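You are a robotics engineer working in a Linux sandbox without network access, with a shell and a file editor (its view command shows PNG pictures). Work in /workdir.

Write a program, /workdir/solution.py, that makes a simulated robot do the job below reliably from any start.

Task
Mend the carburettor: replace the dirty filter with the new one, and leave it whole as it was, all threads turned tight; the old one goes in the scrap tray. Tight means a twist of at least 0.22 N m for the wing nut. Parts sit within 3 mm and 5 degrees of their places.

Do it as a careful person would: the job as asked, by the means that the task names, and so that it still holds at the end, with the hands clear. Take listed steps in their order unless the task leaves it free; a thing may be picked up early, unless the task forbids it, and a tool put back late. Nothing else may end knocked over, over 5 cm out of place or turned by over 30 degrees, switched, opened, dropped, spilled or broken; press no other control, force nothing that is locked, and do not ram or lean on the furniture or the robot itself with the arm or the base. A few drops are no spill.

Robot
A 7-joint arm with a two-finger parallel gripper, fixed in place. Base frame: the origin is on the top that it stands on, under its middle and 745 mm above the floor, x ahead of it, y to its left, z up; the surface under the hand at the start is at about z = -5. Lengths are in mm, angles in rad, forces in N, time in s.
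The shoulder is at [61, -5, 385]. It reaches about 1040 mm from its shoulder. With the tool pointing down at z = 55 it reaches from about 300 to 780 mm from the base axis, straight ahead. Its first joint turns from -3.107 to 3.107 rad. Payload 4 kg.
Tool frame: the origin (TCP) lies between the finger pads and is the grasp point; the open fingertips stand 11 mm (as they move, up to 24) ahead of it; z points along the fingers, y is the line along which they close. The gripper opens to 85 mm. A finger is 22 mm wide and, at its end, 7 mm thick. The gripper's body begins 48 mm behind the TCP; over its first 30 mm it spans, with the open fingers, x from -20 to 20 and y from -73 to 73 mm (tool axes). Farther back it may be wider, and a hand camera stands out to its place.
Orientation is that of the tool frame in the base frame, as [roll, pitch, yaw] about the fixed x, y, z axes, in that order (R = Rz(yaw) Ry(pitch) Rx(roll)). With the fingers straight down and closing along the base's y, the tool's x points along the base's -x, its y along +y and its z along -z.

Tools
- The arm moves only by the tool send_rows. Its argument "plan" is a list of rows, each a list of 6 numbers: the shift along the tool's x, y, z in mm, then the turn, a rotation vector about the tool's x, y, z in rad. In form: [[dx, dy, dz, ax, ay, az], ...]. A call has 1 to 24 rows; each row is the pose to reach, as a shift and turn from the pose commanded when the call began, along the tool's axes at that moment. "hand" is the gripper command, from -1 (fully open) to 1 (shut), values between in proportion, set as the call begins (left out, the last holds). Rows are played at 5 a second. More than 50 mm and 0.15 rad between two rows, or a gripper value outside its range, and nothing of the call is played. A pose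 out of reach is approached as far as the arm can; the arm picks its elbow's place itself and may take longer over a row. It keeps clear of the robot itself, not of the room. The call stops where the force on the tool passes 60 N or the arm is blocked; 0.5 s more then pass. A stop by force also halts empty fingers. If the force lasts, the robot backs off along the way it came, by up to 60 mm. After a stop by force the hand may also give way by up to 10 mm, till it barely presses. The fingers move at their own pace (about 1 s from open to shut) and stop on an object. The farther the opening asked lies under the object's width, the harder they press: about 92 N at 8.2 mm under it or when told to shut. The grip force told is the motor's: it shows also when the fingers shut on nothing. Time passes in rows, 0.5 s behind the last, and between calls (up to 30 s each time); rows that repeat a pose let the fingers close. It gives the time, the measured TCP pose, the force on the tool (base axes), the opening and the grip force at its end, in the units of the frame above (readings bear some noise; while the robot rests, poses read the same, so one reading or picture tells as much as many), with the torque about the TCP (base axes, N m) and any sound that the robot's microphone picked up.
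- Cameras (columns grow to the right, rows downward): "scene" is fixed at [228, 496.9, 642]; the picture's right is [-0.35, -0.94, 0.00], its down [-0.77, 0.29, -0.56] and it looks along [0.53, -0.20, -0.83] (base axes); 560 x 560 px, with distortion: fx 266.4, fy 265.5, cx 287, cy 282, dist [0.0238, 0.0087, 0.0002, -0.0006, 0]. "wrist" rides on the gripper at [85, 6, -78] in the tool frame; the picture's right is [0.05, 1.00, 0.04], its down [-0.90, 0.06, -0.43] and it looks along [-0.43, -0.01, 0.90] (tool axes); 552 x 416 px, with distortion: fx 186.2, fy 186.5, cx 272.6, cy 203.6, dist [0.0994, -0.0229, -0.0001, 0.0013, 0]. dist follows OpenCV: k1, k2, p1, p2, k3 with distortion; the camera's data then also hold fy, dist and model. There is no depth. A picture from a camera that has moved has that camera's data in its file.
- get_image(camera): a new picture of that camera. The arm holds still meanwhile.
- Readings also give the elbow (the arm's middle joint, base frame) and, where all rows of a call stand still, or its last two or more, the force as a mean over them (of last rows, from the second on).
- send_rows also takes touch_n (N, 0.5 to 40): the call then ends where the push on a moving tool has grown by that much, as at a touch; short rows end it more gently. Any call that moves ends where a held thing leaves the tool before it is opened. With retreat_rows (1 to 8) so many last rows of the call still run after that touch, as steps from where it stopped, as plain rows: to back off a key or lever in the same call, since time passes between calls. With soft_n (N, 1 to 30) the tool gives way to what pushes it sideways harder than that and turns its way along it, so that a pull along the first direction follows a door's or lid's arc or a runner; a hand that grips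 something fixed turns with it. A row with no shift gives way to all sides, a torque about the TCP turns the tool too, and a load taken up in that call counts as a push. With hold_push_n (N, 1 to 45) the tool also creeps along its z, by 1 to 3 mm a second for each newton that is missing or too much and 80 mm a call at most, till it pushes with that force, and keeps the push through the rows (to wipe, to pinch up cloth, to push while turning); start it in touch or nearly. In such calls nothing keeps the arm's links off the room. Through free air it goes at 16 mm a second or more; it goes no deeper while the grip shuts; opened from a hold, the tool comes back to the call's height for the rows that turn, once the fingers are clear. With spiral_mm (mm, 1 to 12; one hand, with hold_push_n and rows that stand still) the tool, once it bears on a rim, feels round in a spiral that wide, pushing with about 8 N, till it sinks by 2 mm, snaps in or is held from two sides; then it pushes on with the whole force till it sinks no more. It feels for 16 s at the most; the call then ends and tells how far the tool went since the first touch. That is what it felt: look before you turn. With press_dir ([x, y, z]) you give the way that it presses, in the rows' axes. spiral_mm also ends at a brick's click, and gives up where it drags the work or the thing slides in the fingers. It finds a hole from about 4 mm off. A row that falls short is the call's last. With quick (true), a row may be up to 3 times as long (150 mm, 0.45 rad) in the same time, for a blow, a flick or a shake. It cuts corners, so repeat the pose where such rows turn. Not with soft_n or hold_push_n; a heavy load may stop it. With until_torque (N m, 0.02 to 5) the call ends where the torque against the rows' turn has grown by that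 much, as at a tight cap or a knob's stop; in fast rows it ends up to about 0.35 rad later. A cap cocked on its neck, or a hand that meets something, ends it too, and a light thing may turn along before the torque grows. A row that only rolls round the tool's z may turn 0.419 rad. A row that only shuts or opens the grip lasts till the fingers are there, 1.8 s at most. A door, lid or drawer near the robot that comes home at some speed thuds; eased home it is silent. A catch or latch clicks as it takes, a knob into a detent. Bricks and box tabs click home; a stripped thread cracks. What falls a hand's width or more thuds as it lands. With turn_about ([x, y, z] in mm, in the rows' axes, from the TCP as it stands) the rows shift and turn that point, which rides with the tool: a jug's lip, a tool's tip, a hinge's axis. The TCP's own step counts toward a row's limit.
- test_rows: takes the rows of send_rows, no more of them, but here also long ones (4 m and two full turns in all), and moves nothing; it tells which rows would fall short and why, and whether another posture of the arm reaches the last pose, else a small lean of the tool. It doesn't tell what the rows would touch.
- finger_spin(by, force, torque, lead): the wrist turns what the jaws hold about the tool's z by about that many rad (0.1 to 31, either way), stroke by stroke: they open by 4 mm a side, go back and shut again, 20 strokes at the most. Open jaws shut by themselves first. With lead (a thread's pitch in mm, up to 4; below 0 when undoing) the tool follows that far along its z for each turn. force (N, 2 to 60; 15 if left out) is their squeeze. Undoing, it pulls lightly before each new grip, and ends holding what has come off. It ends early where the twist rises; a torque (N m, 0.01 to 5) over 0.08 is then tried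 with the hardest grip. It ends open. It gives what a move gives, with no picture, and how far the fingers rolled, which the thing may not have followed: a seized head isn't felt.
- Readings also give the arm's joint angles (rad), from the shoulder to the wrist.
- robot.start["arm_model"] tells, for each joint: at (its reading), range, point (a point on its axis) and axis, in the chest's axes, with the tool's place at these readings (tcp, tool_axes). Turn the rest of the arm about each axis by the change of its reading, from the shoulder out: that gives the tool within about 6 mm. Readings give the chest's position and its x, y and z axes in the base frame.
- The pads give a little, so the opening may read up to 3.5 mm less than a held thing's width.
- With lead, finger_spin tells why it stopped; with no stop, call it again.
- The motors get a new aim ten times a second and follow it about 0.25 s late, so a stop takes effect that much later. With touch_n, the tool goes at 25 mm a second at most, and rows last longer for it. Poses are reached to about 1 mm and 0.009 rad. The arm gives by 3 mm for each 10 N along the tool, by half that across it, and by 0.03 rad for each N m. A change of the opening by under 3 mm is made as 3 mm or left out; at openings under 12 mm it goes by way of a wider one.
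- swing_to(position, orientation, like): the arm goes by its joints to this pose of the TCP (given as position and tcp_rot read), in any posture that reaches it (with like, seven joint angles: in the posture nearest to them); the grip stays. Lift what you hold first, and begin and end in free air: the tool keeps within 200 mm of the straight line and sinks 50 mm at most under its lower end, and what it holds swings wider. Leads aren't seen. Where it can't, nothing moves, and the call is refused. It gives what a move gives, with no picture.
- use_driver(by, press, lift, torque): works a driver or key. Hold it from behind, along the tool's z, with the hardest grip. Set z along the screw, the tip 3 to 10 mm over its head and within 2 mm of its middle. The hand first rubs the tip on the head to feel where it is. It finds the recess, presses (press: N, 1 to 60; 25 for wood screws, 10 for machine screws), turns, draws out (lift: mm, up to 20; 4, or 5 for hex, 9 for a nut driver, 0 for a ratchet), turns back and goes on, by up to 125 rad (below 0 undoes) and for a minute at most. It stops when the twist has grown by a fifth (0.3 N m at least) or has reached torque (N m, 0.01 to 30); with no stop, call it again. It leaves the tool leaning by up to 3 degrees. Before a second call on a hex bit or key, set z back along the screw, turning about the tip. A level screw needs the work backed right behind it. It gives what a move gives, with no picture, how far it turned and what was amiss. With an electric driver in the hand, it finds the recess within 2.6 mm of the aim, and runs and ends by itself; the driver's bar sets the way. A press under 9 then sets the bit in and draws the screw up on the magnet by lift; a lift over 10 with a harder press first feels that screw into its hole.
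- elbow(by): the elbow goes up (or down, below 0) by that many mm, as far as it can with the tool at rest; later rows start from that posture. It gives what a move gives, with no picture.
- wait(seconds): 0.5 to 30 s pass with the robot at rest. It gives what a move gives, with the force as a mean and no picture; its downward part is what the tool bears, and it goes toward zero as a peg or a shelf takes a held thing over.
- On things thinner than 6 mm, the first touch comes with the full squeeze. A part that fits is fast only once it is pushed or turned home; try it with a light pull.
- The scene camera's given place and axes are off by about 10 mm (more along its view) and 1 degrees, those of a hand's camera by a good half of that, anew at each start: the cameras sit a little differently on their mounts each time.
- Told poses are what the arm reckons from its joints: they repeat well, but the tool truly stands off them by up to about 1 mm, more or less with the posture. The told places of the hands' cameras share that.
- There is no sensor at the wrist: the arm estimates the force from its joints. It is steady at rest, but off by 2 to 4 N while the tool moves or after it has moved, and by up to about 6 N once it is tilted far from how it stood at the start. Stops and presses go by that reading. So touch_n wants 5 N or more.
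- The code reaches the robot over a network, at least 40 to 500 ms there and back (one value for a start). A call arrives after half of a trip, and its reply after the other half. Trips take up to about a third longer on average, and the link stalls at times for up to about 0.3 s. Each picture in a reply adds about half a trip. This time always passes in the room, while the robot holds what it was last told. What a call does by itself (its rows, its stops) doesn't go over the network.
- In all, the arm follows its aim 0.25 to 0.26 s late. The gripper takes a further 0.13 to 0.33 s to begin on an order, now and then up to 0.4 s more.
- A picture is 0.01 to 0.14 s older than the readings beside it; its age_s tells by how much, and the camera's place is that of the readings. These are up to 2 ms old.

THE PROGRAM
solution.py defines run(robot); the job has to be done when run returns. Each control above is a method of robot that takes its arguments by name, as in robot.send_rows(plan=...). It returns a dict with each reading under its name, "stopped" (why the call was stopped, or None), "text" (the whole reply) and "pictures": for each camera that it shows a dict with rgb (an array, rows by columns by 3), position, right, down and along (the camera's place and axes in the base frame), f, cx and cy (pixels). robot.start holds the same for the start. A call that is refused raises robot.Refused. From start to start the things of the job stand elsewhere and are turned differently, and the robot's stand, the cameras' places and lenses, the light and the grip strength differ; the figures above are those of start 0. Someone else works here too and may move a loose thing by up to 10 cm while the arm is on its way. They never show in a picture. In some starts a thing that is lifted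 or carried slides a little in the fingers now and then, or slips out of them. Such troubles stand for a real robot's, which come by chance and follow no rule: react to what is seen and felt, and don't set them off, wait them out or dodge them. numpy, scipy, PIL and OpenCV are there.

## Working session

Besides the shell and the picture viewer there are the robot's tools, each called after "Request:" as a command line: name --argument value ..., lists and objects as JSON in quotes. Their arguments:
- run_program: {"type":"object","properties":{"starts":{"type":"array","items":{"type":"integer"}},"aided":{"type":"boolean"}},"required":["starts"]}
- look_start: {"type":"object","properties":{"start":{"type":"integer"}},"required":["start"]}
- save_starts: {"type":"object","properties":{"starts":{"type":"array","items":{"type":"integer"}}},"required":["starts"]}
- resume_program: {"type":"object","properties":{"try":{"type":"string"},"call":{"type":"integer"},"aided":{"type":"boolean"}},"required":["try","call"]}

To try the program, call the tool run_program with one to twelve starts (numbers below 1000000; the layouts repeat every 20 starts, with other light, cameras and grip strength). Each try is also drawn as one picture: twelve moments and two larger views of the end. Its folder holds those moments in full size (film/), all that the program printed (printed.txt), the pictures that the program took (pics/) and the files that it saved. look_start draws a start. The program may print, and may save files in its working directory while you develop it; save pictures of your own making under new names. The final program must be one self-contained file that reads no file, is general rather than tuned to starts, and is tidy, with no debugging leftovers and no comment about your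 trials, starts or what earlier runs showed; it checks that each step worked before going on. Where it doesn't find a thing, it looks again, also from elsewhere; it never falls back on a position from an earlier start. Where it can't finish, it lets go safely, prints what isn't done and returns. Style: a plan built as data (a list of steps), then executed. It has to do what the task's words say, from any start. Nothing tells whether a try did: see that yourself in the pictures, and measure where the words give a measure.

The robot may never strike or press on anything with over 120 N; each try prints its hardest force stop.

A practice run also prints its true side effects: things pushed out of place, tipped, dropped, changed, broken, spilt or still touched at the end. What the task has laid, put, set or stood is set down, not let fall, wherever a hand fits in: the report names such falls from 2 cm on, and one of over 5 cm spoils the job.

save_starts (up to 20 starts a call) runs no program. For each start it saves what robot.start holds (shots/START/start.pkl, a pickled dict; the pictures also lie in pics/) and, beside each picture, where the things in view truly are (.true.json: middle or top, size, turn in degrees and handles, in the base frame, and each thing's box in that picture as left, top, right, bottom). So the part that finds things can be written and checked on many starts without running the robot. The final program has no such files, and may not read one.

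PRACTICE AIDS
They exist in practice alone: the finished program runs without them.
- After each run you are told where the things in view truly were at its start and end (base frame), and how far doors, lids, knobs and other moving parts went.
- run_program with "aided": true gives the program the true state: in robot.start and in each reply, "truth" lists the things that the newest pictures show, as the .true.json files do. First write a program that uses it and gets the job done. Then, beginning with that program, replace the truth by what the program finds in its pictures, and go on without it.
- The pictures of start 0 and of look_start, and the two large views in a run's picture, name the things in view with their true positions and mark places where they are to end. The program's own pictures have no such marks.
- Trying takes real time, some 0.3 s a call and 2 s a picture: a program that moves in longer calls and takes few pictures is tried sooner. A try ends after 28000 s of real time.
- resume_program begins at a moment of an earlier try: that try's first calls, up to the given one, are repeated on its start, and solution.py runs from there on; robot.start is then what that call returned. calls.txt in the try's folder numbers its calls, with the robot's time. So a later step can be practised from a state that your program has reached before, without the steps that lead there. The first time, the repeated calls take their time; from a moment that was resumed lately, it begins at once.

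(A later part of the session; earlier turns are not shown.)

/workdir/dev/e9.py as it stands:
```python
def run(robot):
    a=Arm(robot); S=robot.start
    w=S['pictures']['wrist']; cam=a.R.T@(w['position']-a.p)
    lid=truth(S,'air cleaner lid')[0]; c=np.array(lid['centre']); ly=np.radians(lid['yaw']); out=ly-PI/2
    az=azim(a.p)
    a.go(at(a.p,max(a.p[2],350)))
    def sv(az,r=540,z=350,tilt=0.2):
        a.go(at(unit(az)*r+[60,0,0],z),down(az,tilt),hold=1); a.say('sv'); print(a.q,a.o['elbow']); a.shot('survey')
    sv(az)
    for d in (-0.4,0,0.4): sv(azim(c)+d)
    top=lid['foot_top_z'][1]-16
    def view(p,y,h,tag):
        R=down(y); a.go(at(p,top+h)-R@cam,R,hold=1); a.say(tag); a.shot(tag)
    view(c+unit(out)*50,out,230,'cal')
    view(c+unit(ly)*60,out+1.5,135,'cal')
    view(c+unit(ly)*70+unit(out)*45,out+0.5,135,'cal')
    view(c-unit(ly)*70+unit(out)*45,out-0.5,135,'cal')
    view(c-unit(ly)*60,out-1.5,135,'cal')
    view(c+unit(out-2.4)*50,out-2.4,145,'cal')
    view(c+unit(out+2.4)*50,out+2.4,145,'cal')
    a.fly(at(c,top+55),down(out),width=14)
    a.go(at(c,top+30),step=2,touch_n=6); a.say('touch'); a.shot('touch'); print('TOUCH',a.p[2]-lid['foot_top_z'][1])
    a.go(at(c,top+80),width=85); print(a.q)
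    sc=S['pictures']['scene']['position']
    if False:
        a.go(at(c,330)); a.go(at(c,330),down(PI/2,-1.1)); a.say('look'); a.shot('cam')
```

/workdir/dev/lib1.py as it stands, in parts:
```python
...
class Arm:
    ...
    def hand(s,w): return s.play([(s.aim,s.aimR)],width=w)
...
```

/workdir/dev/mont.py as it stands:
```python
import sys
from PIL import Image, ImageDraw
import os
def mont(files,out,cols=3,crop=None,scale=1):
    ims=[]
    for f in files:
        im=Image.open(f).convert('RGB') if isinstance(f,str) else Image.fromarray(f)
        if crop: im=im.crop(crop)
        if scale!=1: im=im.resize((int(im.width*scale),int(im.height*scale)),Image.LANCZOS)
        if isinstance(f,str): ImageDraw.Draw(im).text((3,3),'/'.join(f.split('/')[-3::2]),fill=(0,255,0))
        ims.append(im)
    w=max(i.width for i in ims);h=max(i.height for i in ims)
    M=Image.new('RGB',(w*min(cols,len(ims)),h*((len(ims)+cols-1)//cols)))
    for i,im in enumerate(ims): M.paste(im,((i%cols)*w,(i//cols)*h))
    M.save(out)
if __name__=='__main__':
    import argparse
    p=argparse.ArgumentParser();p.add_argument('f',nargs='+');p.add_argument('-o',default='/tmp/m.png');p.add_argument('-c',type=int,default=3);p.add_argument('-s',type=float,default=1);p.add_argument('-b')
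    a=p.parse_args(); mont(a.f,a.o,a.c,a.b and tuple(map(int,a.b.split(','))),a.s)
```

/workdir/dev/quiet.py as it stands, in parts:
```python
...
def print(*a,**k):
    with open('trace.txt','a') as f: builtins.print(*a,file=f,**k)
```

View /tmp/m.png

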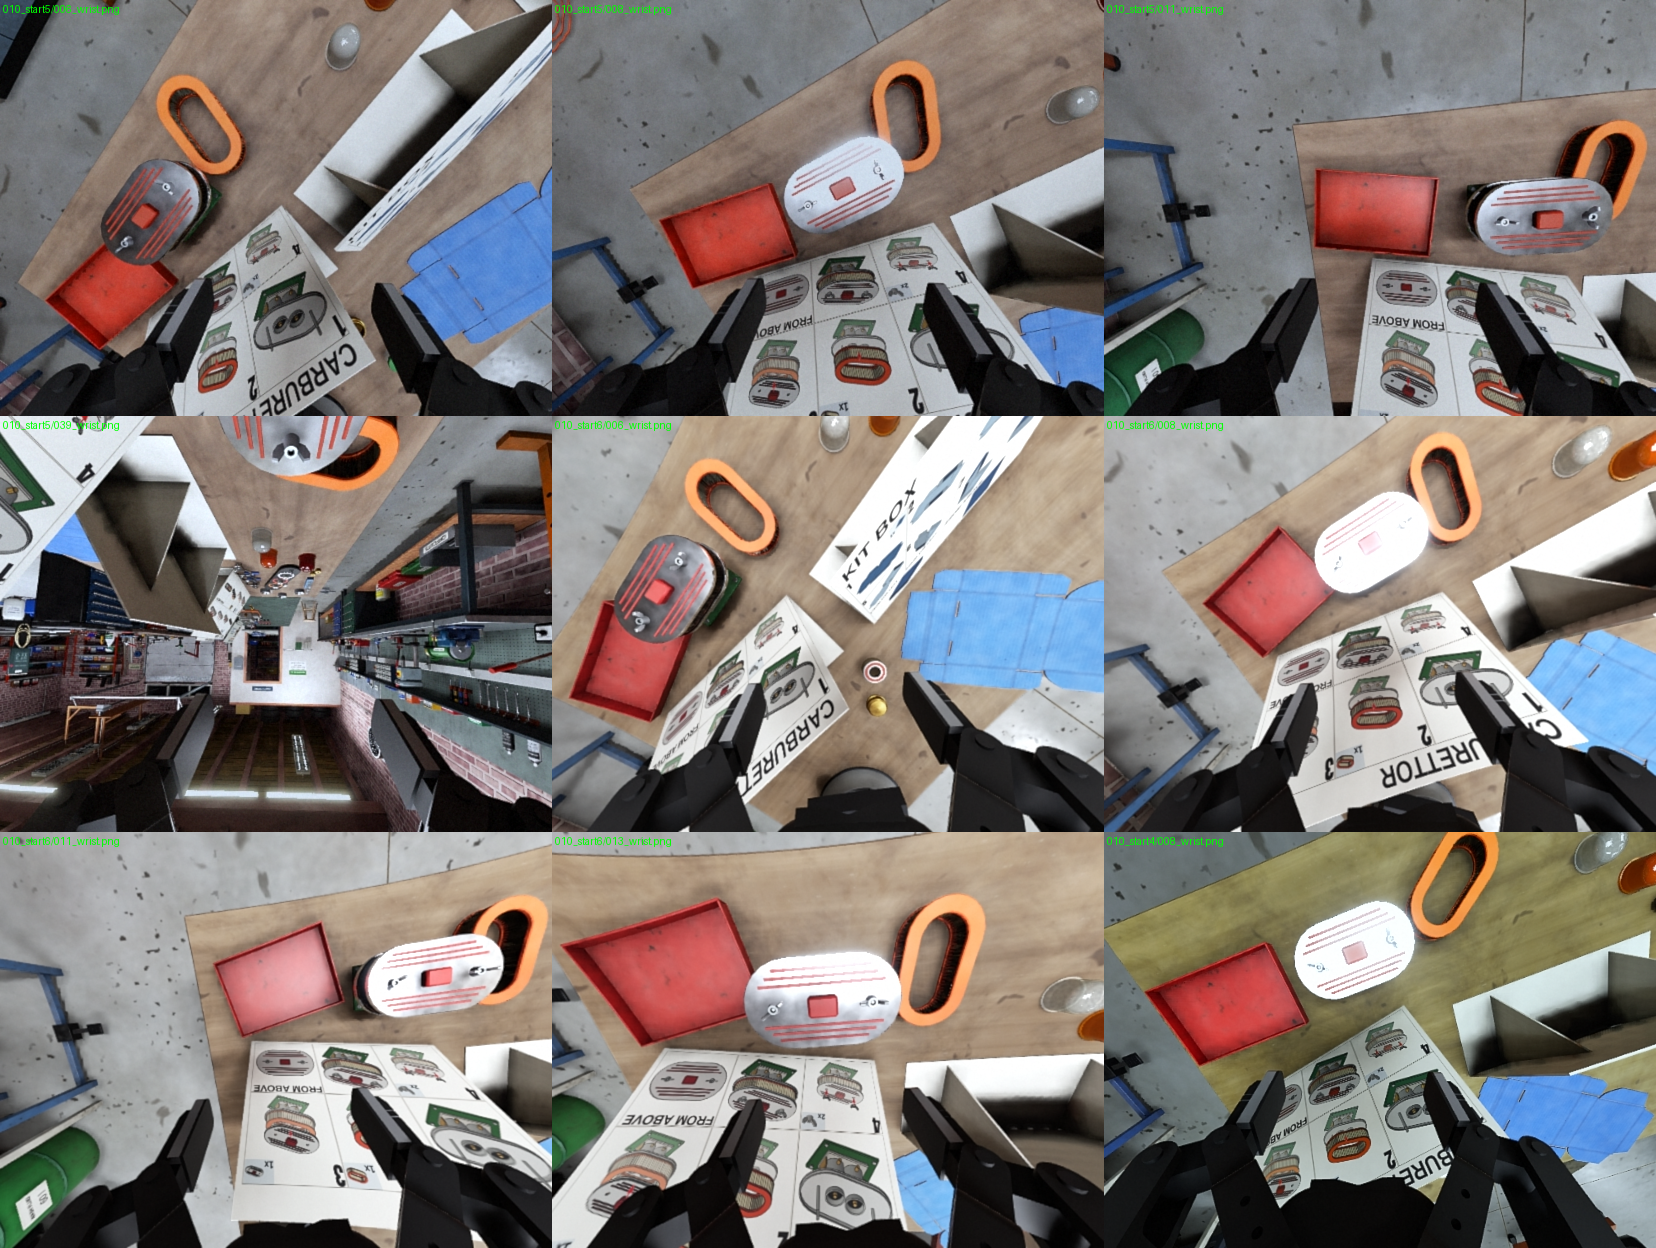

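Request:
run_program --starts '[2,7,8,9,11,12,13,14,15,17,18,19]' --aided true

```text
start 2: the program ran to its end; ended at 53 s after 29 calls; force stops 0; side effects: none; picture: runs/011_start2/film.png
truly, at the start (base frame, mm): new filter middle [767.0, 74.0, 13.0], turned 18.0 degrees; air cleaner lid middle [616.0, 224.0, 114.0], turned 132.0 degrees; wing nut middle [655.0, 180.0, 119.0], turned 132.0 degrees; wing nut middle [577.0, 267.0, 121.0], turned -129.0 degrees; dirty filter middle [616.0, 224.0, 85.0], turned 132.0 degrees; scrap tray top [469.0, 438.0, -5.0], turned 141.0 degrees; kit box leaflet middle [673.0, -234.0, 124.0], turned -48.0 degrees; hub bearing middle [333.0, -107.0, 2.0], turned -18.0 degrees; carburettor leaflet middle [298.0, 178.0, 124.0], turned 133.0 degrees; dust cap middle [250.0, -102.0, 2.0], turned -54.0 degrees; blue kit box left front ear middle [431.0, -310.0, -7.0], turned to -0.0 degrees (shut 90.0, open 0.0)
truly, at the end (base frame, mm): new filter middle [767.0, 74.0, 13.0], turned 18.0 degrees; air cleaner lid middle [617.0, 224.0, 114.0], turned 132.0 degrees; wing nut middle [655.0, 180.0, 119.0], turned 132.0 degrees; wing nut middle [577.0, 267.0, 121.0], turned -129.0 degrees; dirty filter middle [617.0, 224.0, 85.0], turned 132.0 degrees; scrap tray top [469.0, 438.0, -5.0], turned 141.0 degrees; scrap tray middle [469.0, 438.0, 7.0], turned 141.0 degrees; carburettor leaflet middle [298.0, 178.0, 124.0], turned 133.0 degrees
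truly, parts that move: blue kit box left front ear turns from 90 (shut) to 0 (open) degrees: -0 at the start, -0 to -0 on the way, -0 at the end

start 7: the program ran to its end; ended at 53 s after 29 calls; force stops 0; side effects: none; picture: runs/011_start7/film.png
truly, at the start (base frame, mm): new filter middle [569.0, -423.0, 13.0], turned -44.0 degrees; air cleaner lid middle [568.0, -175.0, 112.0], turned 95.0 degrees; wing nut middle [573.0, -232.0, 117.0], turned 95.0 degrees; wing nut middle [562.0, -118.0, 117.0], turned 95.0 degrees; dirty filter middle [568.0, -175.0, 83.0], turned 95.0 degrees; scrap tray top [560.0, 59.0, -5.0], turned 91.0 degrees; carburettor leaflet middle [276.0, -73.0, 124.0], turned 108.0 degrees; scrap tray middle [560.0, 59.0, 7.0], turned 91.0 degrees
truly, at the end (base frame, mm): new filter middle [569.0, -423.0, 13.0], turned -44.0 degrees; air cleaner lid middle [568.0, -175.0, 112.0], turned 95.0 degrees; wing nut middle [573.0, -232.0, 117.0], turned 95.0 degrees; wing nut middle [562.0, -118.0, 117.0], turned 95.0 degrees; dirty filter middle [568.0, -175.0, 83.0], turned 95.0 degrees; scrap tray top [560.0, 59.0, -5.0], turned 91.0 degrees; scrap tray middle [560.0, 59.0, 7.0], turned 91.0 degrees; carburettor leaflet middle [276.0, -73.0, 124.0], turned 108.0 degrees

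start 8: the program ran to its end; ended at 52 s after 31 calls; force stops 0; side effects: none; picture: runs/011_start8/film.png
truly, at the start (base frame, mm): new filter middle [702.0, -229.0, 21.0], turned -155.0 degrees; air cleaner lid middle [621.0, -86.0, 122.0], turned 95.0 degrees; wing nut middle [626.0, -144.0, 129.0], turned 60.0 degrees; wing nut middle [616.0, -27.0, 128.0], turned 6.0 degrees; dirty filter middle [621.0, -86.0, 93.0], turned 95.0 degrees; scrap tray top [611.0, 149.0, 4.0], turned 99.0 degrees; scrap tray middle [611.0, 149.0, 15.0], turned 99.0 degrees; carburettor leaflet middle [310.0, -43.0, 132.0], turned 97.0 degrees
truly, at the end (base frame, mm): new filter middle [702.0, -229.0, 21.0], turned -155.0 degrees; air cleaner lid middle [621.0, -86.0, 122.0], turned 95.0 degrees; wing nut middle [626.0, -144.0, 129.0], turned 60.0 degrees; wing nut middle [616.0, -27.0, 128.0], turned 6.0 degrees; dirty filter middle [621.0, -86.0, 93.0], turned 95.0 degrees; scrap tray top [611.0, 149.0, 4.0], turned 99.0 degrees; scrap tray middle [611.0, 149.0, 15.0], turned 99.0 degrees; carburettor leaflet middle [310.0, -43.0, 132.0], turned 97.0 degrees

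start 9: the program ran to its end; ended at 45 s after 29 calls; force stops 0; side effects: none; picture: runs/011_start9/film.png
truly, at the start (base frame, mm): new filter middle [588.0, -425.0, 15.0], turned 102.0 degrees; air cleaner lid middle [571.0, -178.0, 116.0], turned 93.0 degrees; wing nut middle [573.0, -236.0, 123.0], turned 174.0 degrees; wing nut middle [568.0, -120.0, 121.0], turned -148.0 degrees; dirty filter middle [571.0, -178.0, 87.0], turned 92.0 degrees; scrap tray top [559.0, 60.0, -3.0], turned 101.0 degrees; scrap tray middle [559.0, 60.0, 9.0], turned 101.0 degrees; carburettor leaflet middle [290.0, -108.0, 125.0], turned 95.0 degrees
truly, at the end (base frame, mm): new filter middle [588.0, -425.0, 15.0], turned 102.0 degrees; air cleaner lid middle [571.0, -178.0, 116.0], turned 93.0 degrees; wing nut middle [573.0, -236.0, 123.0], turned 174.0 degrees; wing nut middle [568.0, -120.0, 121.0], turned -148.0 degrees; dirty filter middle [571.0, -178.0, 87.0], turned 92.0 degrees; scrap tray top [559.0, 60.0, -3.0], turned 101.0 degrees; carburettor leaflet middle [290.0, -108.0, 125.0], turned 95.0 degrees; scrap tray middle [559.0, 60.0, 9.0], turned 101.0 degrees

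start 11: the program ran to its end; ended at 49 s after 28 calls; force stops 0; side effects: none; picture: runs/011_start11/film.png
truly, at the start (base frame, mm): new filter middle [534.0, -343.0, 19.0], turned 90.0 degrees; air cleaner lid middle [516.0, -155.0, 122.0], turned 96.0 degrees; wing nut middle [522.0, -215.0, 129.0], turned -126.0 degrees; wing nut middle [509.0, -96.0, 128.0], turned 96.0 degrees; dirty filter middle [516.0, -155.0, 93.0], turned 96.0 degrees; scrap tray top [519.0, 76.0, 0.0], turned 99.0 degrees; scrap tray middle [519.0, 76.0, 10.0], turned 99.0 degrees
truly, at the end (base frame, mm): new filter middle [534.0, -343.0, 19.0], turned 90.0 degrees; air cleaner lid middle [516.0, -155.0, 122.0], turned 96.0 degrees; wing nut middle [522.0, -215.0, 129.0], turned -126.0 degrees; wing nut middle [509.0, -96.0, 128.0], turned 96.0 degrees; dirty filter middle [516.0, -155.0, 93.0], turned 96.0 degrees; scrap tray top [519.0, 76.0, 0.0], turned 99.0 degrees; carburettor leaflet middle [259.0, -74.0, 129.0], turned 90.0 degrees; scrap tray middle [519.0, 76.0, 10.0], turned 99.0 degrees

start 12: the program ran to its end; ended at 43 s after 28 calls; force stops 0; side effects: none; picture: runs/011_start12/film.png
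truly, at the start (base frame, mm): new filter middle [658.0, -344.0, 12.0], turned -52.0 degrees; air cleaner lid middle [597.0, -111.0, 114.0], turned 94.0 degrees; wing nut middle [601.0, -169.0, 119.0], turned 94.0 degrees; wing nut middle [593.0, -52.0, 119.0], turned 94.0 degrees; dirty filter middle [597.0, -111.0, 84.0], turned 94.0 degrees; scrap tray top [603.0, 116.0, -6.0], turned 99.0 degrees; kit box leaflet middle [365.0, -509.0, 123.0], turned -86.0 degrees; carburettor leaflet middle [308.0, 29.0, 123.0], turned 90.0 degrees
truly, at the end (base frame, mm): new filter middle [658.0, -344.0, 12.0], turned -52.0 degrees; air cleaner lid middle [597.0, -111.0, 114.0], turned 94.0 degrees; wing nut middle [601.0, -169.0, 119.0], turned 94.0 degrees; wing nut middle [593.0, -52.0, 119.0], turned 94.0 degrees; dirty filter middle [597.0, -111.0, 84.0], turned 94.0 degrees; scrap tray top [603.0, 116.0, -6.0], turned 99.0 degrees; scrap tray middle [603.0, 116.0, 6.0], turned 99.0 degrees; carburettor leaflet middle [308.0, 29.0, 123.0], turned 90.0 degrees

start 13: the program ran to its end; ended at 50 s after 29 calls; force stops 0; side effects: none; picture: runs/011_start13/film.png
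truly, at the start (base frame, mm): new filter middle [672.0, -444.0, 16.0], turned 57.0 degrees; air cleaner lid middle [642.0, -209.0, 118.0], turned 96.0 degrees; wing nut middle [648.0, -268.0, 125.0], turned 143.0 degrees; wing nut middle [636.0, -150.0, 125.0], turned -140.0 degrees; dirty filter middle [642.0, -209.0, 89.0], turned 96.0 degrees; scrap tray top [638.0, 33.0, -2.0], turned 110.0 degrees; carburettor leaflet middle [385.0, -103.0, 126.0], turned 106.0 degrees; scrap tray middle [638.0, 33.0, 8.0], turned 110.0 degrees
truly, at the end (base frame, mm): new filter middle [672.0, -444.0, 16.0], turned 57.0 degrees; air cleaner lid middle [642.0, -209.0, 118.0], turned 96.0 degrees; wing nut middle [648.0, -268.0, 125.0], turned 143.0 degrees; wing nut middle [636.0, -150.0, 125.0], turned -140.0 degrees; dirty filter middle [642.0, -209.0, 89.0], turned 96.0 degrees; scrap tray top [638.0, 33.0, -2.0], turned 110.0 degrees; carburettor leaflet middle [385.0, -103.0, 126.0], turned 106.0 degrees; scrap tray middle [638.0, 33.0, 8.0], turned 110.0 degrees; white lens middle [717.0, -600.0, 19.0], turned 153.0 degrees

start 14: the program ran to its end; ended at 48 s after 28 calls; force stops 0; side effects: none; picture: runs/011_start14/film.png
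truly, at the start (base frame, mm): new filter middle [558.0, -402.0, 15.0], turned 11.0 degrees; air cleaner lid middle [579.0, -135.0, 116.0], turned 95.0 degrees; wing nut middle [583.0, -193.0, 121.0], turned 95.0 degrees; wing nut middle [574.0, -78.0, 122.0], turned 171.0 degrees; dirty filter middle [579.0, -135.0, 86.0], turned 95.0 degrees; scrap tray top [551.0, 121.0, -3.0], turned 96.0 degrees; carburettor leaflet middle [369.0, -5.0, 126.0], turned 103.0 degrees; scrap tray middle [551.0, 121.0, 7.0], turned 96.0 degrees
truly, at the end (base frame, mm): new filter middle [558.0, -402.0, 15.0], turned 11.0 degrees; air cleaner lid middle [579.0, -135.0, 116.0], turned 95.0 degrees; wing nut middle [583.0, -193.0, 121.0], turned 95.0 degrees; wing nut middle [574.0, -78.0, 122.0], turned 171.0 degrees; dirty filter middle [579.0, -135.0, 86.0], turned 95.0 degrees; scrap tray top [551.0, 121.0, -3.0], turned 96.0 degrees; carburettor leaflet middle [369.0, -5.0, 126.0], turned 103.0 degrees; scrap tray middle [551.0, 121.0, 7.0], turned 96.0 degrees; white lens middle [616.0, -538.0, 18.0], turned 128.0 degrees

start 15: the program ran to its end; ended at 45 s after 28 calls; force stops 0; side effects: none; picture: runs/011_start15/film.png
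truly, at the start (base frame, mm): new filter middle [582.0, -474.0, 21.0], turned -87.0 degrees; air cleaner lid middle [588.0, -265.0, 123.0], turned 94.0 degrees; wing nut middle [592.0, -324.0, 128.0], turned 94.0 degrees; wing nut middle [584.0, -207.0, 130.0], turned 122.0 degrees; dirty filter middle [588.0, -265.0, 94.0], turned 94.0 degrees; scrap tray top [575.0, -15.0, 3.0], turned 86.0 degrees; carburettor leaflet middle [303.0, -179.0, 131.0], turned 85.0 degrees; kit box leaflet middle [353.0, -662.0, 131.0], turned -86.0 degrees; dust cap middle [114.0, -301.0, 10.0], turned -94.0 degrees; blue kit box inner wall middle [169.0, -499.0, 0.0], turned to 0.0 degrees (shut 90.0, open 0.0); hub bearing middle [96.0, -419.0, 10.0], turned -99.0 degrees
truly, at the end (base frame, mm): new filter middle [582.0, -474.0, 21.0], turned -87.0 degrees; air cleaner lid middle [589.0, -266.0, 123.0], turned 94.0 degrees; wing nut middle [592.0, -324.0, 128.0], turned 94.0 degrees; wing nut middle [584.0, -207.0, 130.0], turned 122.0 degrees; dirty filter middle [589.0, -266.0, 94.0], turned 94.0 degrees; scrap tray top [575.0, -15.0, 3.0], turned 86.0 degrees; carburettor leaflet middle [303.0, -179.0, 131.0], turned 85.0 degrees; scrap tray middle [575.0, -15.0, 14.0], turned 86.0 degrees; white lens middle [635.0, -650.0, 22.0], turned 106.0 degrees
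truly, parts that move: blue kit box inner wall turns from 90 (shut) to 0 (open) degrees: 0 at the start, 0 to 0 on the way, 0 at the end; blue kit box wall top turns from 90 (shut) to 0 (open) degrees: 0 at the start, 0 to 0 on the way, 0 at the end; blue kit box left front ear turns from 90 (shut) to 0 (open) degrees: -0 at the start, -0 to -0 on the way, -0 at the end

start 17: the program ran to its end; ended at 46 s after 28 calls; force stops 0; side effects: none; picture: runs/011_start17/film.png
truly, at the start (base frame, mm): new filter middle [556.0, -499.0, 18.0], turned -14.0 degrees; air cleaner lid middle [539.0, -202.0, 120.0], turned 93.0 degrees; wing nut middle [542.0, -260.0, 126.0], turned 93.0 degrees; wing nut middle [537.0, -143.0, 127.0], turned -158.0 degrees; dirty filter middle [539.0, -202.0, 91.0], turned 93.0 degrees; scrap tray top [558.0, 39.0, 1.0], turned 75.0 degrees; carburettor leaflet middle [251.0, -31.0, 129.0], turned 87.0 degrees; scrap tray middle [558.0, 39.0, 12.0], turned 75.0 degrees
truly, at the end (base frame, mm): new filter middle [556.0, -499.0, 18.0], turned -14.0 degrees; air cleaner lid middle [539.0, -202.0, 120.0], turned 93.0 degrees; wing nut middle [542.0, -260.0, 126.0], turned 93.0 degrees; wing nut middle [537.0, -143.0, 127.0], turned -158.0 degrees; dirty filter middle [539.0, -202.0, 91.0], turned 93.0 degrees; scrap tray top [558.0, 39.0, 1.0], turned 75.0 degrees; scrap tray middle [558.0, 39.0, 12.0], turned 75.0 degrees; carburettor leaflet middle [251.0, -31.0, 129.0], turned 87.0 degrees

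start 18: the program ran to its end; ended at 49 s after 28 calls; force stops 0; side effects: none; picture: runs/011_start18/film.png
truly, at the start (base frame, mm): new filter middle [528.0, -386.0, 17.0], turned 135.0 degrees; air cleaner lid middle [553.0, -171.0, 118.0], turned 90.0 degrees; wing nut middle [554.0, -229.0, 124.0], turned 90.0 degrees; wing nut middle [553.0, -112.0, 124.0], turned 90.0 degrees; dirty filter middle [553.0, -171.0, 89.0], turned 90.0 degrees; scrap tray top [558.0, 92.0, -1.0], turned 71.0 degrees; carburettor leaflet middle [292.0, -69.0, 127.0], turned 84.0 degrees; kit box leaflet middle [293.0, -551.0, 127.0], turned -90.0 degrees
truly, at the end (base frame, mm): new filter middle [528.0, -386.0, 17.0], turned 135.0 degrees; air cleaner lid middle [554.0, -171.0, 118.0], turned 90.0 degrees; wing nut middle [554.0, -229.0, 124.0], turned 90.0 degrees; wing nut middle [553.0, -112.0, 124.0], turned 90.0 degrees; dirty filter middle [553.0, -171.0, 89.0], turned 90.0 degrees; scrap tray top [558.0, 92.0, -1.0], turned 71.0 degrees; carburettor leaflet middle [292.0, -69.0, 127.0], turned 84.0 degrees; scrap tray middle [558.0, 92.0, 9.0], turned 71.0 degrees; white lens middle [562.0, -579.0, 21.0], turned 135.0 degrees

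start 19: the program ran to its end; ended at 47 s after 29 calls; force stops 0; side effects: none; picture: runs/011_start19/film.png
truly, at the start (base frame, mm): new filter middle [672.0, -399.0, 14.0], turned -46.0 degrees; air cleaner lid middle [602.0, -233.0, 112.0], turned 96.0 degrees; wing nut middle [608.0, -289.0, 117.0], turned 96.0 degrees; wing nut middle [595.0, -176.0, 117.0], turned 96.0 degrees; dirty filter middle [602.0, -233.0, 84.0], turned 96.0 degrees; scrap tray top [595.0, 12.0, -3.0], turned 97.0 degrees; carburettor leaflet middle [295.0, -158.0, 125.0], turned 93.0 degrees; kit box leaflet middle [385.0, -640.0, 125.0], turned -84.0 degrees; hub bearing middle [154.0, -347.0, 4.0], turned -96.0 degrees
truly, at the end (base frame, mm): new filter middle [672.0, -399.0, 14.0], turned -46.0 degrees; air cleaner lid middle [602.0, -233.0, 112.0], turned 96.0 degrees; wing nut middle [608.0, -289.0, 117.0], turned 96.0 degrees; wing nut middle [595.0, -176.0, 117.0], turned 96.0 degrees; dirty filter middle [602.0, -233.0, 84.0], turned 96.0 degrees; scrap tray top [595.0, 12.0, -3.0], turned 97.0 degrees; scrap tray middle [595.0, 12.0, 8.0], turned 97.0 degrees; carburettor leaflet middle [295.0, -158.0, 125.0], turned 93.0 degrees
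```

```bash
cd /workdir && mkdir -p src && cat > src/a_geometry.py <<'E'
"""Replace the carburettor's dirty air filter with the new one.

Lengths are in mm, angles in rad and places in the base frame. The job is the list PLAN at the
end of the file; each step is a method of Job that checks its own result.
"""
from dataclasses import dataclass, field, replace

import cv2
import numpy as np
from scipy import ndimage
from scipy.optimize import least_squares
from scipy.spatial.transform import Rotation

PI = np.pi
UP = np.array([0.0, 0.0, 1.0])


class Trouble(Exception):
    """A step can't be finished."""


# ---------------------------------------------------------------------------------- geometry

def wrap(angle, period=2 * PI):
    return (angle + period / 2) % period - period / 2


def turn(vector):
    return Rotation.from_rotvec(vector).as_matrix()


def turn_vector(rot):
    return Rotation.from_matrix(rot).as_rotvec()


def yawed(angle):
    return turn(UP * angle)


def toward(angle):
    return np.array([np.cos(angle), np.sin(angle), 0.0])


def at_height(point, z):
    return np.array([point[0], point[1], z], float)


def length(vector):
    return np.linalg.norm(vector, axis=-1)


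@dataclass(frozen=True)
class Pose:
    """A place with axes; a part's pose also holds its size relative to its drawing."""
    p: np.ndarray
    rot: np.ndarray = field(default_factory=lambda: np.eye(3))
    scale: float = 1.0

    @property
    def yaw(self):
        flip = 1.0 if self.rot[2, 2] >= 0 else -1.0
        return np.arctan2(self.rot[1, 0] - flip * self.rot[0, 1],
                          self.rot[0, 0] + flip * self.rot[1, 1])

    @property
    def tilt(self):
        return np.arccos(min(1.0, abs(self.rot[2, 2])))

    def out(self, points):
        return self.p + self.scale * np.asarray(points, float) @ self.rot.T

    def into(self, points):
        return (np.asarray(points, float) - self.p) @ self.rot / self.scale

    def carry(self, inner):
        return Pose(self.p + self.rot @ inner.p, self.rot @ inner.rot, inner.scale)

    def seen_from(self, frame):
        return Pose(frame.rot.T @ (self.p - frame.p), frame.rot.T @ self.rot, self.scale)

    def shifted(self, by):
        return replace(self, p=self.p + by)

    def raised_to(self, z):
        return replace(self, p=at_height(self.p, z))

    def turned(self, vector, about=None):
        about = self.p if about is None else about
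        rot = turn(vector)
        return Pose(about + rot @ (self.p - about), rot @ self.rot, self.scale)


def flat(point, yaw, scale=1.0):
    return Pose(np.array(point, float), yawed(yaw), scale)


def pointing_down(point, yaw, lean=0.0):
    """The tool with its camera on the side of yaw, leant about its closing line."""
    return Pose(np.array(point, float), yawed(yaw) @ np.diag([1.0, -1, -1]) @ turn([0, lean, 0]))


def tool_for(goal, held):
    """The tool's pose that brings a part, held as given, to its goal."""
    rot = goal.rot @ held.rot.T
    return Pose(goal.p - rot @ held.p, rot)


def grid(half_x, half_y, step):
    """Points of the plane z = 0 around the origin, by rows of y."""
    xs, ys = (np.arange(-round(h / step), round(h / step) + 1) * step for h in (half_x, half_y))
    x, y = np.meshgrid(xs, ys)
    return np.stack([x, y, np.zeros(x.shape)], axis=-1)


def spine_distance(points, half_spine):
    """Distance from the middle line of an oval with straight sides."""
    return np.hypot(np.maximum(np.abs(points[..., 0]) - half_spine, 0), points[..., 1])


def oval(half_spine, radius, count):
    """Evenly spread points of such an oval, and the outward normals there."""
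    arc, side = PI * radius, 2 * half_spine
    along = (np.arange(count) * 2 * (arc + side) / count + arc / 2) % (2 * (arc + side))
    sign = np.where(along < arc + side, 1.0, -1.0)[:, None]
    along %= arc + side
    angle = np.minimum(along, arc) / radius - PI / 2
    normals = np.stack([np.cos(angle), np.sin(angle), 0 * angle], axis=-1)
    spine = np.outer(half_spine - np.maximum(along - arc, 0), [1, 0, 0])
    return sign * (spine + radius * normals), sign * normals


# ---------------------------------------------------------------------------------- pictures

class View:
    """A wrist picture; mount is the camera's shift and turn off its told place, in tool axes."""

    def __init__(self, picture, tool, opening, mount):
        self.rgb = np.asarray(picture["rgb"], np.float32)
        self.tool, self.opening = tool, opening
        self.lens = np.array([[picture["f"], 0, picture["cx"]],
                              [0, picture.get("fy", picture["f"]), picture["cy"]], [0, 0, 1]])
        self.dist = np.array(picture.get("dist", np.zeros(5)), float)
        axes = np.column_stack([picture[key] for key in ("right", "down", "along")])
        self.told = Pose(np.array(picture["position"], float), turn(turn_vector(axes)))
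        self.camera = self.mounted(mount)

    def mounted(self, mount):
        return self.told.shifted(self.tool.rot @ mount[:3]).turned(self.tool.rot @ mount[3:])

    def pixels(self, points):
        local = self.camera.into(points)
        depth = np.maximum(local[..., 2], 1e-3)
        x, y = local[..., 0] / depth, local[..., 1] / depth
        r2 = np.minimum(x * x + y * y, 3.0)
        k1, k2, p1, p2, k3 = self.dist
        gain = 1 + r2 * (k1 + r2 * (k2 + r2 * k3))
        u = x * gain + 2 * p1 * x * y + p2 * (r2 + 2 * x * x)
        v = y * gain + p1 * (r2 + 2 * y * y) + 2 * p2 * x * y
        found = np.stack([u, v], axis=-1) * np.diag(self.lens)[:2] + self.lens[:2, 2]
        return np.where((r2 < 3.0)[..., None], found, -1000.0)

    def sample(self, points, image=None):
        """The picture's values where these points appear."""
        image = self.rgb if image is None else image
        where = self.pixels(points).astype(np.float32)
        table = where.reshape(-1, where.shape[-2], 2)
        values = cv2.remap(image, table, None, cv2.INTER_LINEAR, borderMode=cv2.BORDER_REPLICATE)
        return values.reshape(where.shape[:-1] + image.shape[2:])

    def shows(self, points):
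        """Whether these points lie in the picture and not behind the hand."""
        where = self.pixels(points)
        size = np.array(self.rgb.shape[1::-1])
        visible = ((where > 1) & (where < size - 2)).all(axis=-1)
        eye = self.tool.into(self.camera.p)
        rays = self.tool.into(points) - eye
        for plane in (-13.0, 0.0, 13.0, 22.0):
            share = (plane - eye[0]) / np.minimum(rays[..., 0], -1e-6)
            side = np.abs(eye[1] + share * rays[..., 1]) - self.opening / 2
            behind = tip_reach(self.opening) - eye[2] - share * rays[..., 2]
            pad = (behind > -2.5) & (side > -2) & (side < 10 + 0.5 * behind) & (plane < 20)
            link = (behind > 28) & (side > -2 - 0.9 * np.maximum(behind - 36, 0)) & (side < behind)
            visible &= ~((pad | link) & (share < 1))
        return visible

    def onto_level(self, points, z):
        """Where the lines of sight through these points meet the level z."""
        rays = np.asarray(points, float) - self.camera.p
        return self.camera.p + rays * (z - self.camera.p[2]) / rays[..., 2:]


def tip_reach(opening):
    """How far the fingertips stand ahead of the TCP at this opening."""
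    return np.sqrt(57.15 ** 2 - (opening / 2 - 6) ** 2) - 32.9


def blur(image, sigma):
    return cv2.GaussianBlur(np.asarray(image, np.float32), (0, 0), sigma)


E
cat > dev/data.py <<'E'
import sys,glob,pickle,numpy as np,types,os
sys.path.insert(0,'/workdir/dev')
from mont import mont
np.set_printoptions(precision=2,suppress=True,linewidth=200)
S=types.ModuleType('S'); sys.modules['S']=S
for f in sorted(glob.glob('/workdir/src/*.py')): exec(compile(open(f).read(),f,'exec'),S.__dict__)
globals().update({k:v for k,v in S.__dict__.items() if not k.startswith('__')})
def load(run):
    out=[]
    with open(f'{run}/log.pkl','rb') as f:
        while True:
            try: e=pickle.load(f)
            except EOFError: break
            out+= e if isinstance(e,list) else [e]
    vs=[]
    for e in out:
        tag,o,st=e[:3]
        if 'wrist' not in o['pictures']: continue
        v=View(o['pictures']['wrist'],Pose(np.array(st['position'],float),Rotation.from_euler('xyz',st['tcp_rot']).as_matrix()),st['width'],e[3] if len(e)>3 else np.zeros(6))
        v.tag=tag; v.truth=o.get('truth',[]); v.st=st; vs.append(v)
    return vs
def tr(vs,name):
    if not isinstance(vs,list): vs=[vs]
    best=[]
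    for v in vs:
        t=[t for t in v.truth if t['name']==name and 'centre' in t]
        if len(t)>len(best): best=t
    return best
def u8(x): return np.clip(x,0,255).astype(np.uint8)
SURV=sorted(glob.glob('/workdir/runs/01[01]_start*'),key=lambda s:int(s.split('start')[-1]))
def true_lid(vs):
    t=tr(vs,'air cleaner lid')[0]; s=t['size'][0]/190
    return flat([t['centre'][0],t['centre'][1],(t['centre'][2]+sum(t['foot_top_z']))/3-3.3*s],np.radians(t['yaw']),s)
E
cat > /tmp/c.py <<'E'
import sys; sys.path.insert(0,'/workdir/dev')
from data import *
ims=[]
for r in (SURV[13],SURV[7]):
    vs=load(r); L=true_lid(vs)
    for v in vs[5:9:3]:
        im=u8(v.sample(L.out(grid(100,60,0.25)))).copy()
        for k in range(0,801,40): im[::4,k]=(0,255,0)
        for k in range(0,481,40): im[k,::4]=(0,255,0)
        ims.append(im)
mont(ims,'/tmp/m.png',2)
E
python3 /tmp/c.py
```

```text
(no output)
```

View /tmp/m.png

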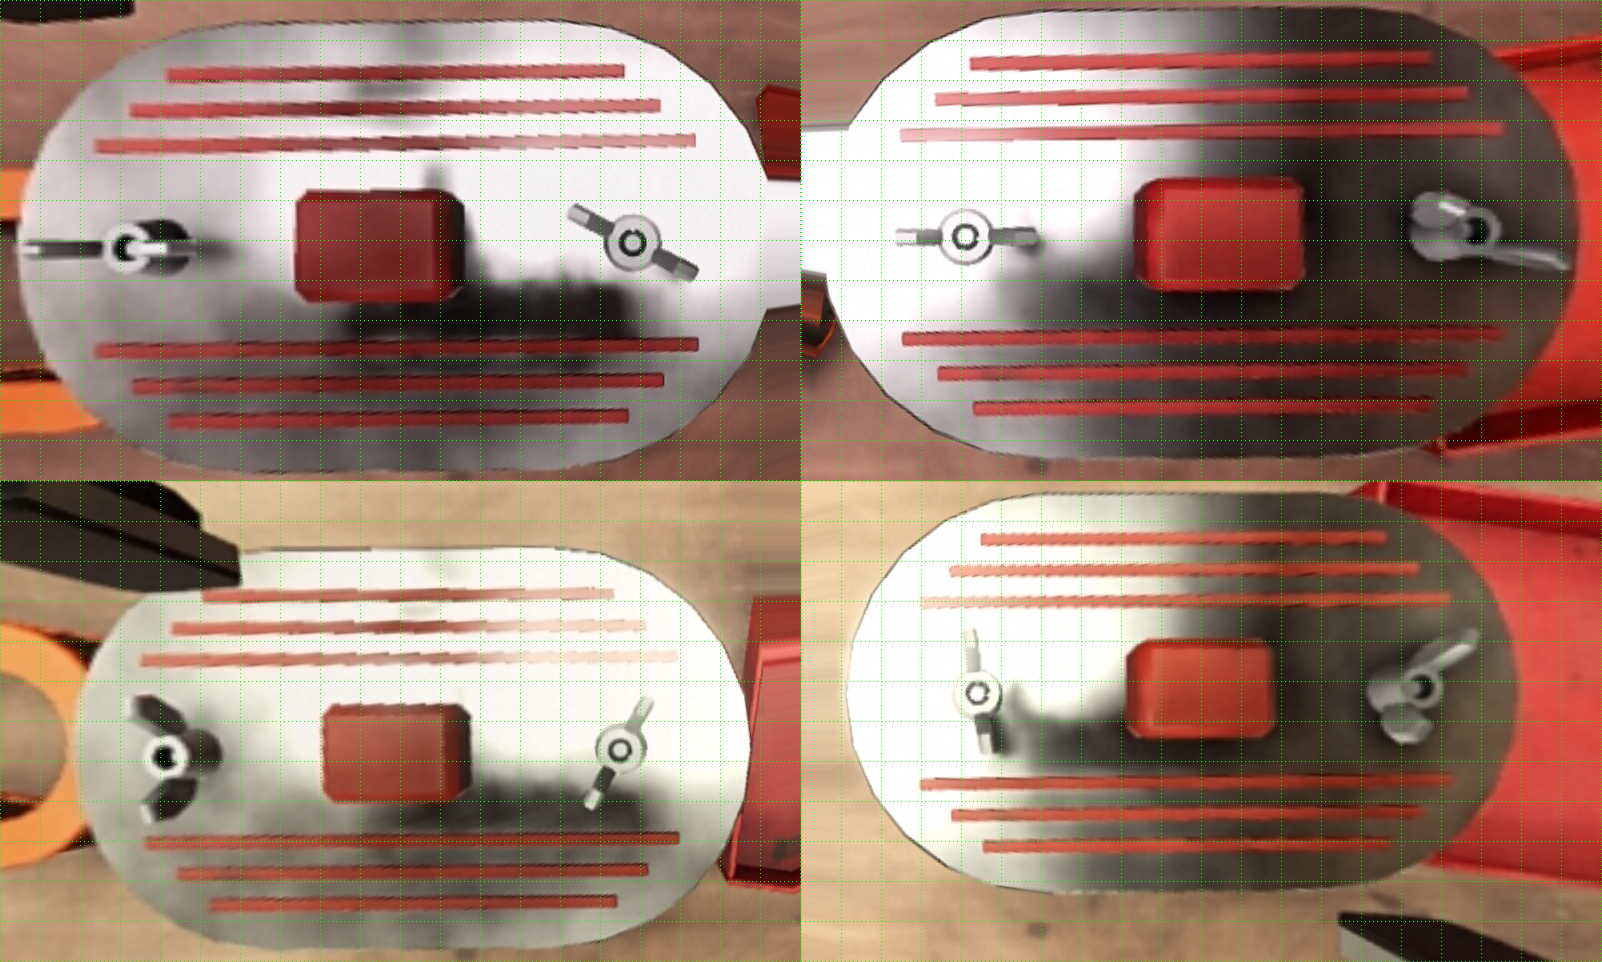

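```bash
cd /workdir && cat > src/b_fit.py <<'E'
@dataclass
class Marks:
    """Short pieces of a part's lines (point and direction), and the rays they were seen along."""
    view: View
    points: np.ndarray
    tangents: np.ndarray
    rays: np.ndarray

    @classmethod
    def seen(cls, view, pose, points, normals, offsets):
        rays = view.camera.into(pose.out(points + normals * offsets[:, None]))
        return cls(view, points, np.cross(UP, normals), rays / length(rays)[:, None])

    def misses(self, pose, mount=None):
        """By how many pixels each ray misses its line."""
        camera = self.view.camera if mount is None else self.view.mounted(mount)
        across = np.cross(pose.out(self.points) - camera.p, self.tangents @ pose.rot.T)
        return self.view.lens[0, 0] * np.sum(across @ camera.rot * self.rays, 1) / length(across)


def freedom(xy=0.0, z=0.0, tilt=0.0, yaw=0.0, scale=0.0):
    """How far a fit may be expected to move a pose."""
    return np.array([xy, xy, z, tilt, tilt, yaw, scale], float)


def adjust(pose, marks, free, mount_free=None):
    """Fit a pose, and with mount_free also the camera's mount, to the marks."""
    spread = np.r_[free, np.zeros(6) if mount_free is None else mount_free]
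    loose = spread > 0

    def unpack(values):
        change = np.zeros(13)
        change[loose] = values * spread[loose]
        moved = pose.turned(change[3:6]).shifted(change[:3])
        return (replace(moved, scale=pose.scale * np.exp(change[6])),
                None if mount_free is None else change[7:])

    def residuals(values):
        guess = unpack(values)
        misses = np.concatenate([m.misses(*guess) for m in marks])
        return np.r_[np.sign(misses) * np.sqrt(np.log1p((misses / 0.6) ** 2)), values]

    return unpack(least_squares(residuals, np.zeros(loose.sum()), max_nfev=30).x)


def support(pose, marks, tolerance=1.0):
    """How many marks agree with the pose."""
    return int(sum((np.abs(m.misses(pose)) < tolerance).sum() for m in marks))


def profiles(view, pose, points, normals, offsets, image=None):
    """The picture along short lines across a part's edges, and which of them are in sight."""
    lines = pose.out(points[:, None] + normals[:, None] * offsets[:, None])
    return view.sample(lines, image), view.shows(lines[:, [0, len(offsets) // 2, -1]]).all(axis=1)


def peak_places(curves, offsets):
    """The place and height of each curve's highest point, finer than the sampling."""
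    rows = np.arange(len(curves))
    best = np.argmax(curves[:, 1:-1], axis=1) + 1
    left, top, right = (curves[rows, best + k] for k in (-1, 0, 1))
    nudge = np.clip((right - left) / np.maximum(2 * (2 * top - left - right), 1e-6), -1, 1)
    return offsets[best] + nudge * (offsets[1] - offsets[0]), top


def peaks(score, spacing, count):
    """Row and column of the highest local maxima."""
    tops = np.argwhere(score == ndimage.maximum_filter(score, spacing))
    return [tuple(t) for t in tops[np.argsort(-score[tuple(tops.T)])[:count]]]


E
cat > src/c_lid.py <<'E'
# ---------------------------------------------------------------------------------- the lid
# Its origin is the middle of its flat top, with x toward one of its holes.

LID_SPINE, LID_RADIUS, LID_SKIRT = 38.5, 56.5, 8.5
LID_HEIGHT = 118.3
STUD_OFFSET = 57.9
KNOB_HALF, KNOB_HEIGHT = np.array([17.5, 12.0]), 15.5
STRIPES = ((25.9, 76.0), (34.7, 67.0), (43.7, 57.7))
STRIPE_WIDTH = 3.2


def redness(view):
    return view.rgb[..., 0] - view.rgb[..., 1]


def stripe_pattern(points):
    x, y = np.abs(points[..., 0]), np.abs(points[..., 1])
    return sum(np.exp(-((y - offset) / (0.7 * STRIPE_WIDTH)) ** 2) * (x < half)
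               for offset, half in STRIPES).astype(np.float32)


def thin_red(view, points, step):
    """Thin red lines on a patch of a plane."""
    red = blur(view.sample(points, redness(view)), 0.7)
    size = int(7.5 / step) | 1
    disc = cv2.getStructuringElement(cv2.MORPH_ELLIPSE, (size, size))
    lines = np.minimum(cv2.morphologyEx(red, cv2.MORPH_TOPHAT, disc), 40)
    return (lines - blur(lines, 3.5 / step)) * view.shows(points)


def match_stripes(view, guess, reach, turns, sizes):
    """The best match of the stripes near a guess, as (score, pose)."""
    step, best = 1.25, (-1.0, guess)
    patterns = {size: stripe_pattern(grid(86 * size, 52 * size, step) / size) for size in sizes}
    patterns = {size: p - blur(p, 3.5 / step) for size, p in patterns.items()}
    for angle in turns:
        frame = guess.turned(guess.rot[:, 2] * angle)
        patch = grid(86 * max(sizes) + reach, 52 * max(sizes) + reach, step)
        lines = thin_red(view, frame.out(patch), step)
        for size, pattern in patterns.items():
            score = cv2.matchTemplate(lines, pattern, cv2.TM_CCORR_NORMED)
            _, top, _, where = cv2.minMaxLoc(score)
            if top > best[0]:
                shift = (np.array(where) - (np.array(score.shape[::-1]) - 1) / 2) * step
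                sight = frame.out([*shift, 0]) - view.camera.p
                best = (top, replace(frame, p=view.camera.p + sight / size))
    return best


def spot_lid(view, z, scale=1.0):
    """Search a whole picture for the lid near the level z; gives (score, pose)."""
    step = 1.5
    reach = 1.5 * (view.camera.p[2] - z)
    points = at_height(view.camera.p, z) + grid(reach, reach, step)
    lines = thin_red(view, points, step)
    dy, dx = np.gradient(lines)
    grain = [blur(cv2.resize(t, None, fx=0.25, fy=0.25, interpolation=cv2.INTER_AREA), 7)
             for t in (dy * dy - dx * dx, -2 * dx * dy)]
    found = []
    for cell in peaks(np.hypot(*grain), 9, 3):
        middle = points[tuple(np.minimum(np.array(cell) * 4 + 2, len(points) - 1))]
        guess = flat(middle, np.arctan2(grain[1][cell], grain[0][cell]) / 2, scale)
        found.append(match_stripes(view, guess, 40, np.arange(-3, 4) * 0.025,
                                   np.arange(0.88, 1.13, 0.03)))
    return max(found, key=lambda f: f[0])


def stripe_marks(view, pose):
    """Measure the stripes' middles and ends close to where the pose puts them."""
    red, offsets = redness(view), np.linspace(-4.4, 4.4, 23)
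    middles = np.array([[x, side * y, 0] for y, half in STRIPES for side in (-1, 1)
                        for x in np.linspace(6 - half, half - 6, 12)])
    across = np.tile([0.0, 1, 0], (len(middles), 1))
    cuts = [profiles(view, pose, middles + [dx, 0, 0], across, offsets, red) for dx in (-3, 0, 3)]
    curves = np.mean([c for c, _ in cuts], axis=0)
    curves -= np.maximum(curves[:, :8].min(axis=1), curves[:, -8:].min(axis=1))[:, None]
    heights = curves.max(axis=1)
    weights = np.maximum(curves - 0.3 * heights[:, None], 0) + 1e-9
    shifts = weights @ offsets / weights.sum(axis=1)
    good = cuts[0][1] & cuts[2][1] & (heights > 8)

    ends = np.array([[end * half, side * y, 0] for y, half in STRIPES
                     for side in (-1, 1) for end in (-1, 1)])
    along = np.sign(ends) * [1, 0, 0]
    curves, in_sight = profiles(view, pose, ends, along, offsets, red)
    falls = -ndimage.gaussian_filter1d(curves, 1.5, axis=1, order=1, mode="nearest")
    end_shifts, steepness = peak_places(falls, offsets)
    good = np.r_[good, in_sight & (steepness > 1.2)]
    return Marks.seen(view, pose, np.r_[middles, ends][good], np.r_[across, along][good],
                      np.r_[shifts, end_shifts][good])


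def fit_lid(view, pose, free):
    """Refine the lid's pose in one picture; gives the pose and its marks."""
    for _ in range(3):
        marks = stripe_marks(view, pose)
        pose, _ = adjust(pose, [marks], free)
    return pose, marks


E
cat > /tmp/c.py <<'E'
import sys,time; sys.path.insert(0,'/workdir/dev')
from data import *
res={}
for r in SURV:
    vs=load(r); L=true_lid(vs); t=time.time()
    sp=[spot_lid(v,113) for v in vs[:4]]
    print(r[-8:],' '.join('%.2f/%d'%(s,length((p.p-L.p)[:2])) for s,p in sp),'%.1fs'%(time.time()-t),end=' | ')
    g=sp[2][1]; marks=[]; sc=[]
    for v in vs[2:3]+vs[4:11]:
        s,p=match_stripes(v,g,30,np.arange(-2,3)*0.02,np.arange(0.85,1.16,0.03))
        p,m=fit_lid(v,p,freedom(10,10,0.02,0.1)); marks.append(m); sc.append((s,support(p,[m])))
    p,mount=adjust(g,marks,freedom(20,20,0,0.1,0.04),np.r_[6,6,8,.012,.012,.012])
    for v in vs: v.camera=v.mounted(mount)
    marks=[stripe_marks(m.view,p) for m in marks]
    p,mount=adjust(p,marks,freedom(20,20,0,0.1,0.04),np.r_[6,6,8,.012,.012,.012])
    z=vs[11].tool.p[2]-24.2-15.5*p.scale
    mount[2]-=z-p.p[2]; p=p.raised_to(z)
    rms=np.sqrt(np.mean(np.concatenate([m.misses(p,mount) for m in marks])**2))
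    print('min %.2f %d'%(min(s[0] for s in sc),min(s[1] for s in sc)),'err',p.p-L.p,'%.1f'%np.degrees(wrap(p.yaw-L.yaw,PI)),'s %.3f'%(p.scale/L.scale),'rms %.2f'%rms,mount[:3].round(1),(mount[3:]*1000).round())
    res[r]=(p,mount)
pickle.dump(res,open('/workdir/dev/cal.pkl','wb'))
E
python3 /tmp/c.py
```

```text
0_start1 0.80/3 0.88/9 0.86/2 0.91/9 1.9s | min 0.84 71 err [-0.63  0.25  0.23] 0.4 s 0.971 rms 0.14 [-5.2 -4.7  4.5] [-7.  2. -5.]
1_start2 0.90/11 0.90/10 0.68/9 0.80/8 1.9s | min 0.69 52 err [ 0.09 -0.01  0.01] -0.3 s 0.969 rms 0.19 [  6.5   3.2 -12.9] [-3.  8. -6.]
0_start4 0.54/4 0.80/15 0.80/4 0.90/13 1.9s | min 0.80 74 err [0.95 0.83 0.65] -0.5 s 0.972 rms 0.18 [ 7.2 -0.9 -8.8] [-2.  1.  1.]
0_start5 0.84/3 0.85/2 0.84/1 0.93/4 1.9s | min 0.84 72 err [-0.48 -0.53  0.48] -0.6 s 0.969 rms 0.30 [1.5 1.7 2.4] [ 2. -7. -5.]
0_start6 0.88/2 0.85/3 0.58/3 0.87/2 2.0s | min 0.58 36 err [ 0.04 -0.42  0.23] -0.4 s 0.968 rms 0.21 [ 2.3 -2.4 -3.6] [-1.  0.  5.]
1_start7 0.91/7 0.90/9 0.87/0 0.86/8 1.8s | min 0.79 72 err [-1.12 -0.75 -0.15] 0.5 s 0.972 rms 0.15 [-4.5 -0.  -3.1] [-2.  5. -2.]
1_start8 0.86/5 0.90/6 0.89/1 0.87/6 1.9s | min 0.81 75 err [0.13 0.82 0.42] 0.1 s 0.969 rms 0.14 [-1.6 -0.1 -7.8] [0. 2. 3.]
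1_start9 0.91/2 0.84/8 0.88/6 0.91/3 1.9s | min 0.76 74 err [ 0.04 -1.14  0.22] -0.1 s 0.969 rms 0.44 [  2.2   9.7 -13.8] [10. -0. -7.]
_start10 0.81/4 0.93/9 0.76/5 0.90/2 1.9s | min 0.78 57 err [ 0.13 -0.2   0.45] -0.2 s 0.968 rms 0.13 [ 1.4  0.3 -0.8] [-11.  10.   8.]
_start11 0.26/292 0.71/3 0.91/3 0.70/4 1.9s | min 0.80 72 err [-0.58 -0.01  0.38] 0.4 s 0.969 rms 0.22 [ 1.1 -1.9 -4.9] [ 2.  4. -1.]
_start12 0.89/11 0.89/11 0.76/7 0.75/7 1.8s | min 0.80 33 err [0.06 0.64 0.18] 0.3 s 0.974 rms 0.17 [ -0.    2.1 -16.1] [-10.   2.  -8.]
_start13 0.89/4 0.84/4 0.71/4 0.88/4 1.9s | min 0.71 50 err [-0.34  0.5   0.48] -0.4 s 0.970 rms 0.16 [-7.9 -3.6  7.3] [-1.  6. -2.]
_start14 0.89/19 0.89/14 0.90/15 0.89/18 1.9s | min 0.81 75 err [ 0.22 -0.54  0.6 ] -0.3 s 0.966 rms 0.19 [-8.8 -7.  -4.2] [  8. -10.  -2.]
_start15 0.80/4 0.82/5 0.79/3 0.87/3 1.9s | min 0.81 75 err [ 0.1  -0.51  0.13] 0.0 s 0.973 rms 0.14 [-0.9 -0.4  2.1] [ -9.   3. -11.]
_start16 0.70/4 0.86/14 0.75/3 0.89/14 1.9s | min 0.75 66 err [0.35 0.47 0.5 ] -0.4 s 0.971 rms 0.26 [ 1.7  0.9 -9.3] [ 0. -9.  2.]
_start17 0.58/31 0.73/5 0.79/4 0.82/4 2.0s | min 0.83 73 err [0.3  0.49 0.5 ] -0.7 s 0.969 rms 0.18 [-2.4  3.9 -1.7] [-2. -3. 14.]
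_start18 0.91/5 0.89/5 0.88/2 0.90/4 2.0s | min 0.82 73 err [0.16 0.03 0.85] 0.2 s 0.967 rms 0.24 [-2.1 -1.2 -0.9] [-5. -7. -8.]
_start19 0.87/12 0.85/9 0.76/3 0.91/10 2.0s | min 0.78 64 err [-0.01  0.45  0.69] 0.6 s 0.971 rms 0.19 [ 3.7 -3.8  1.8] [-12.  -5.   1.]
```

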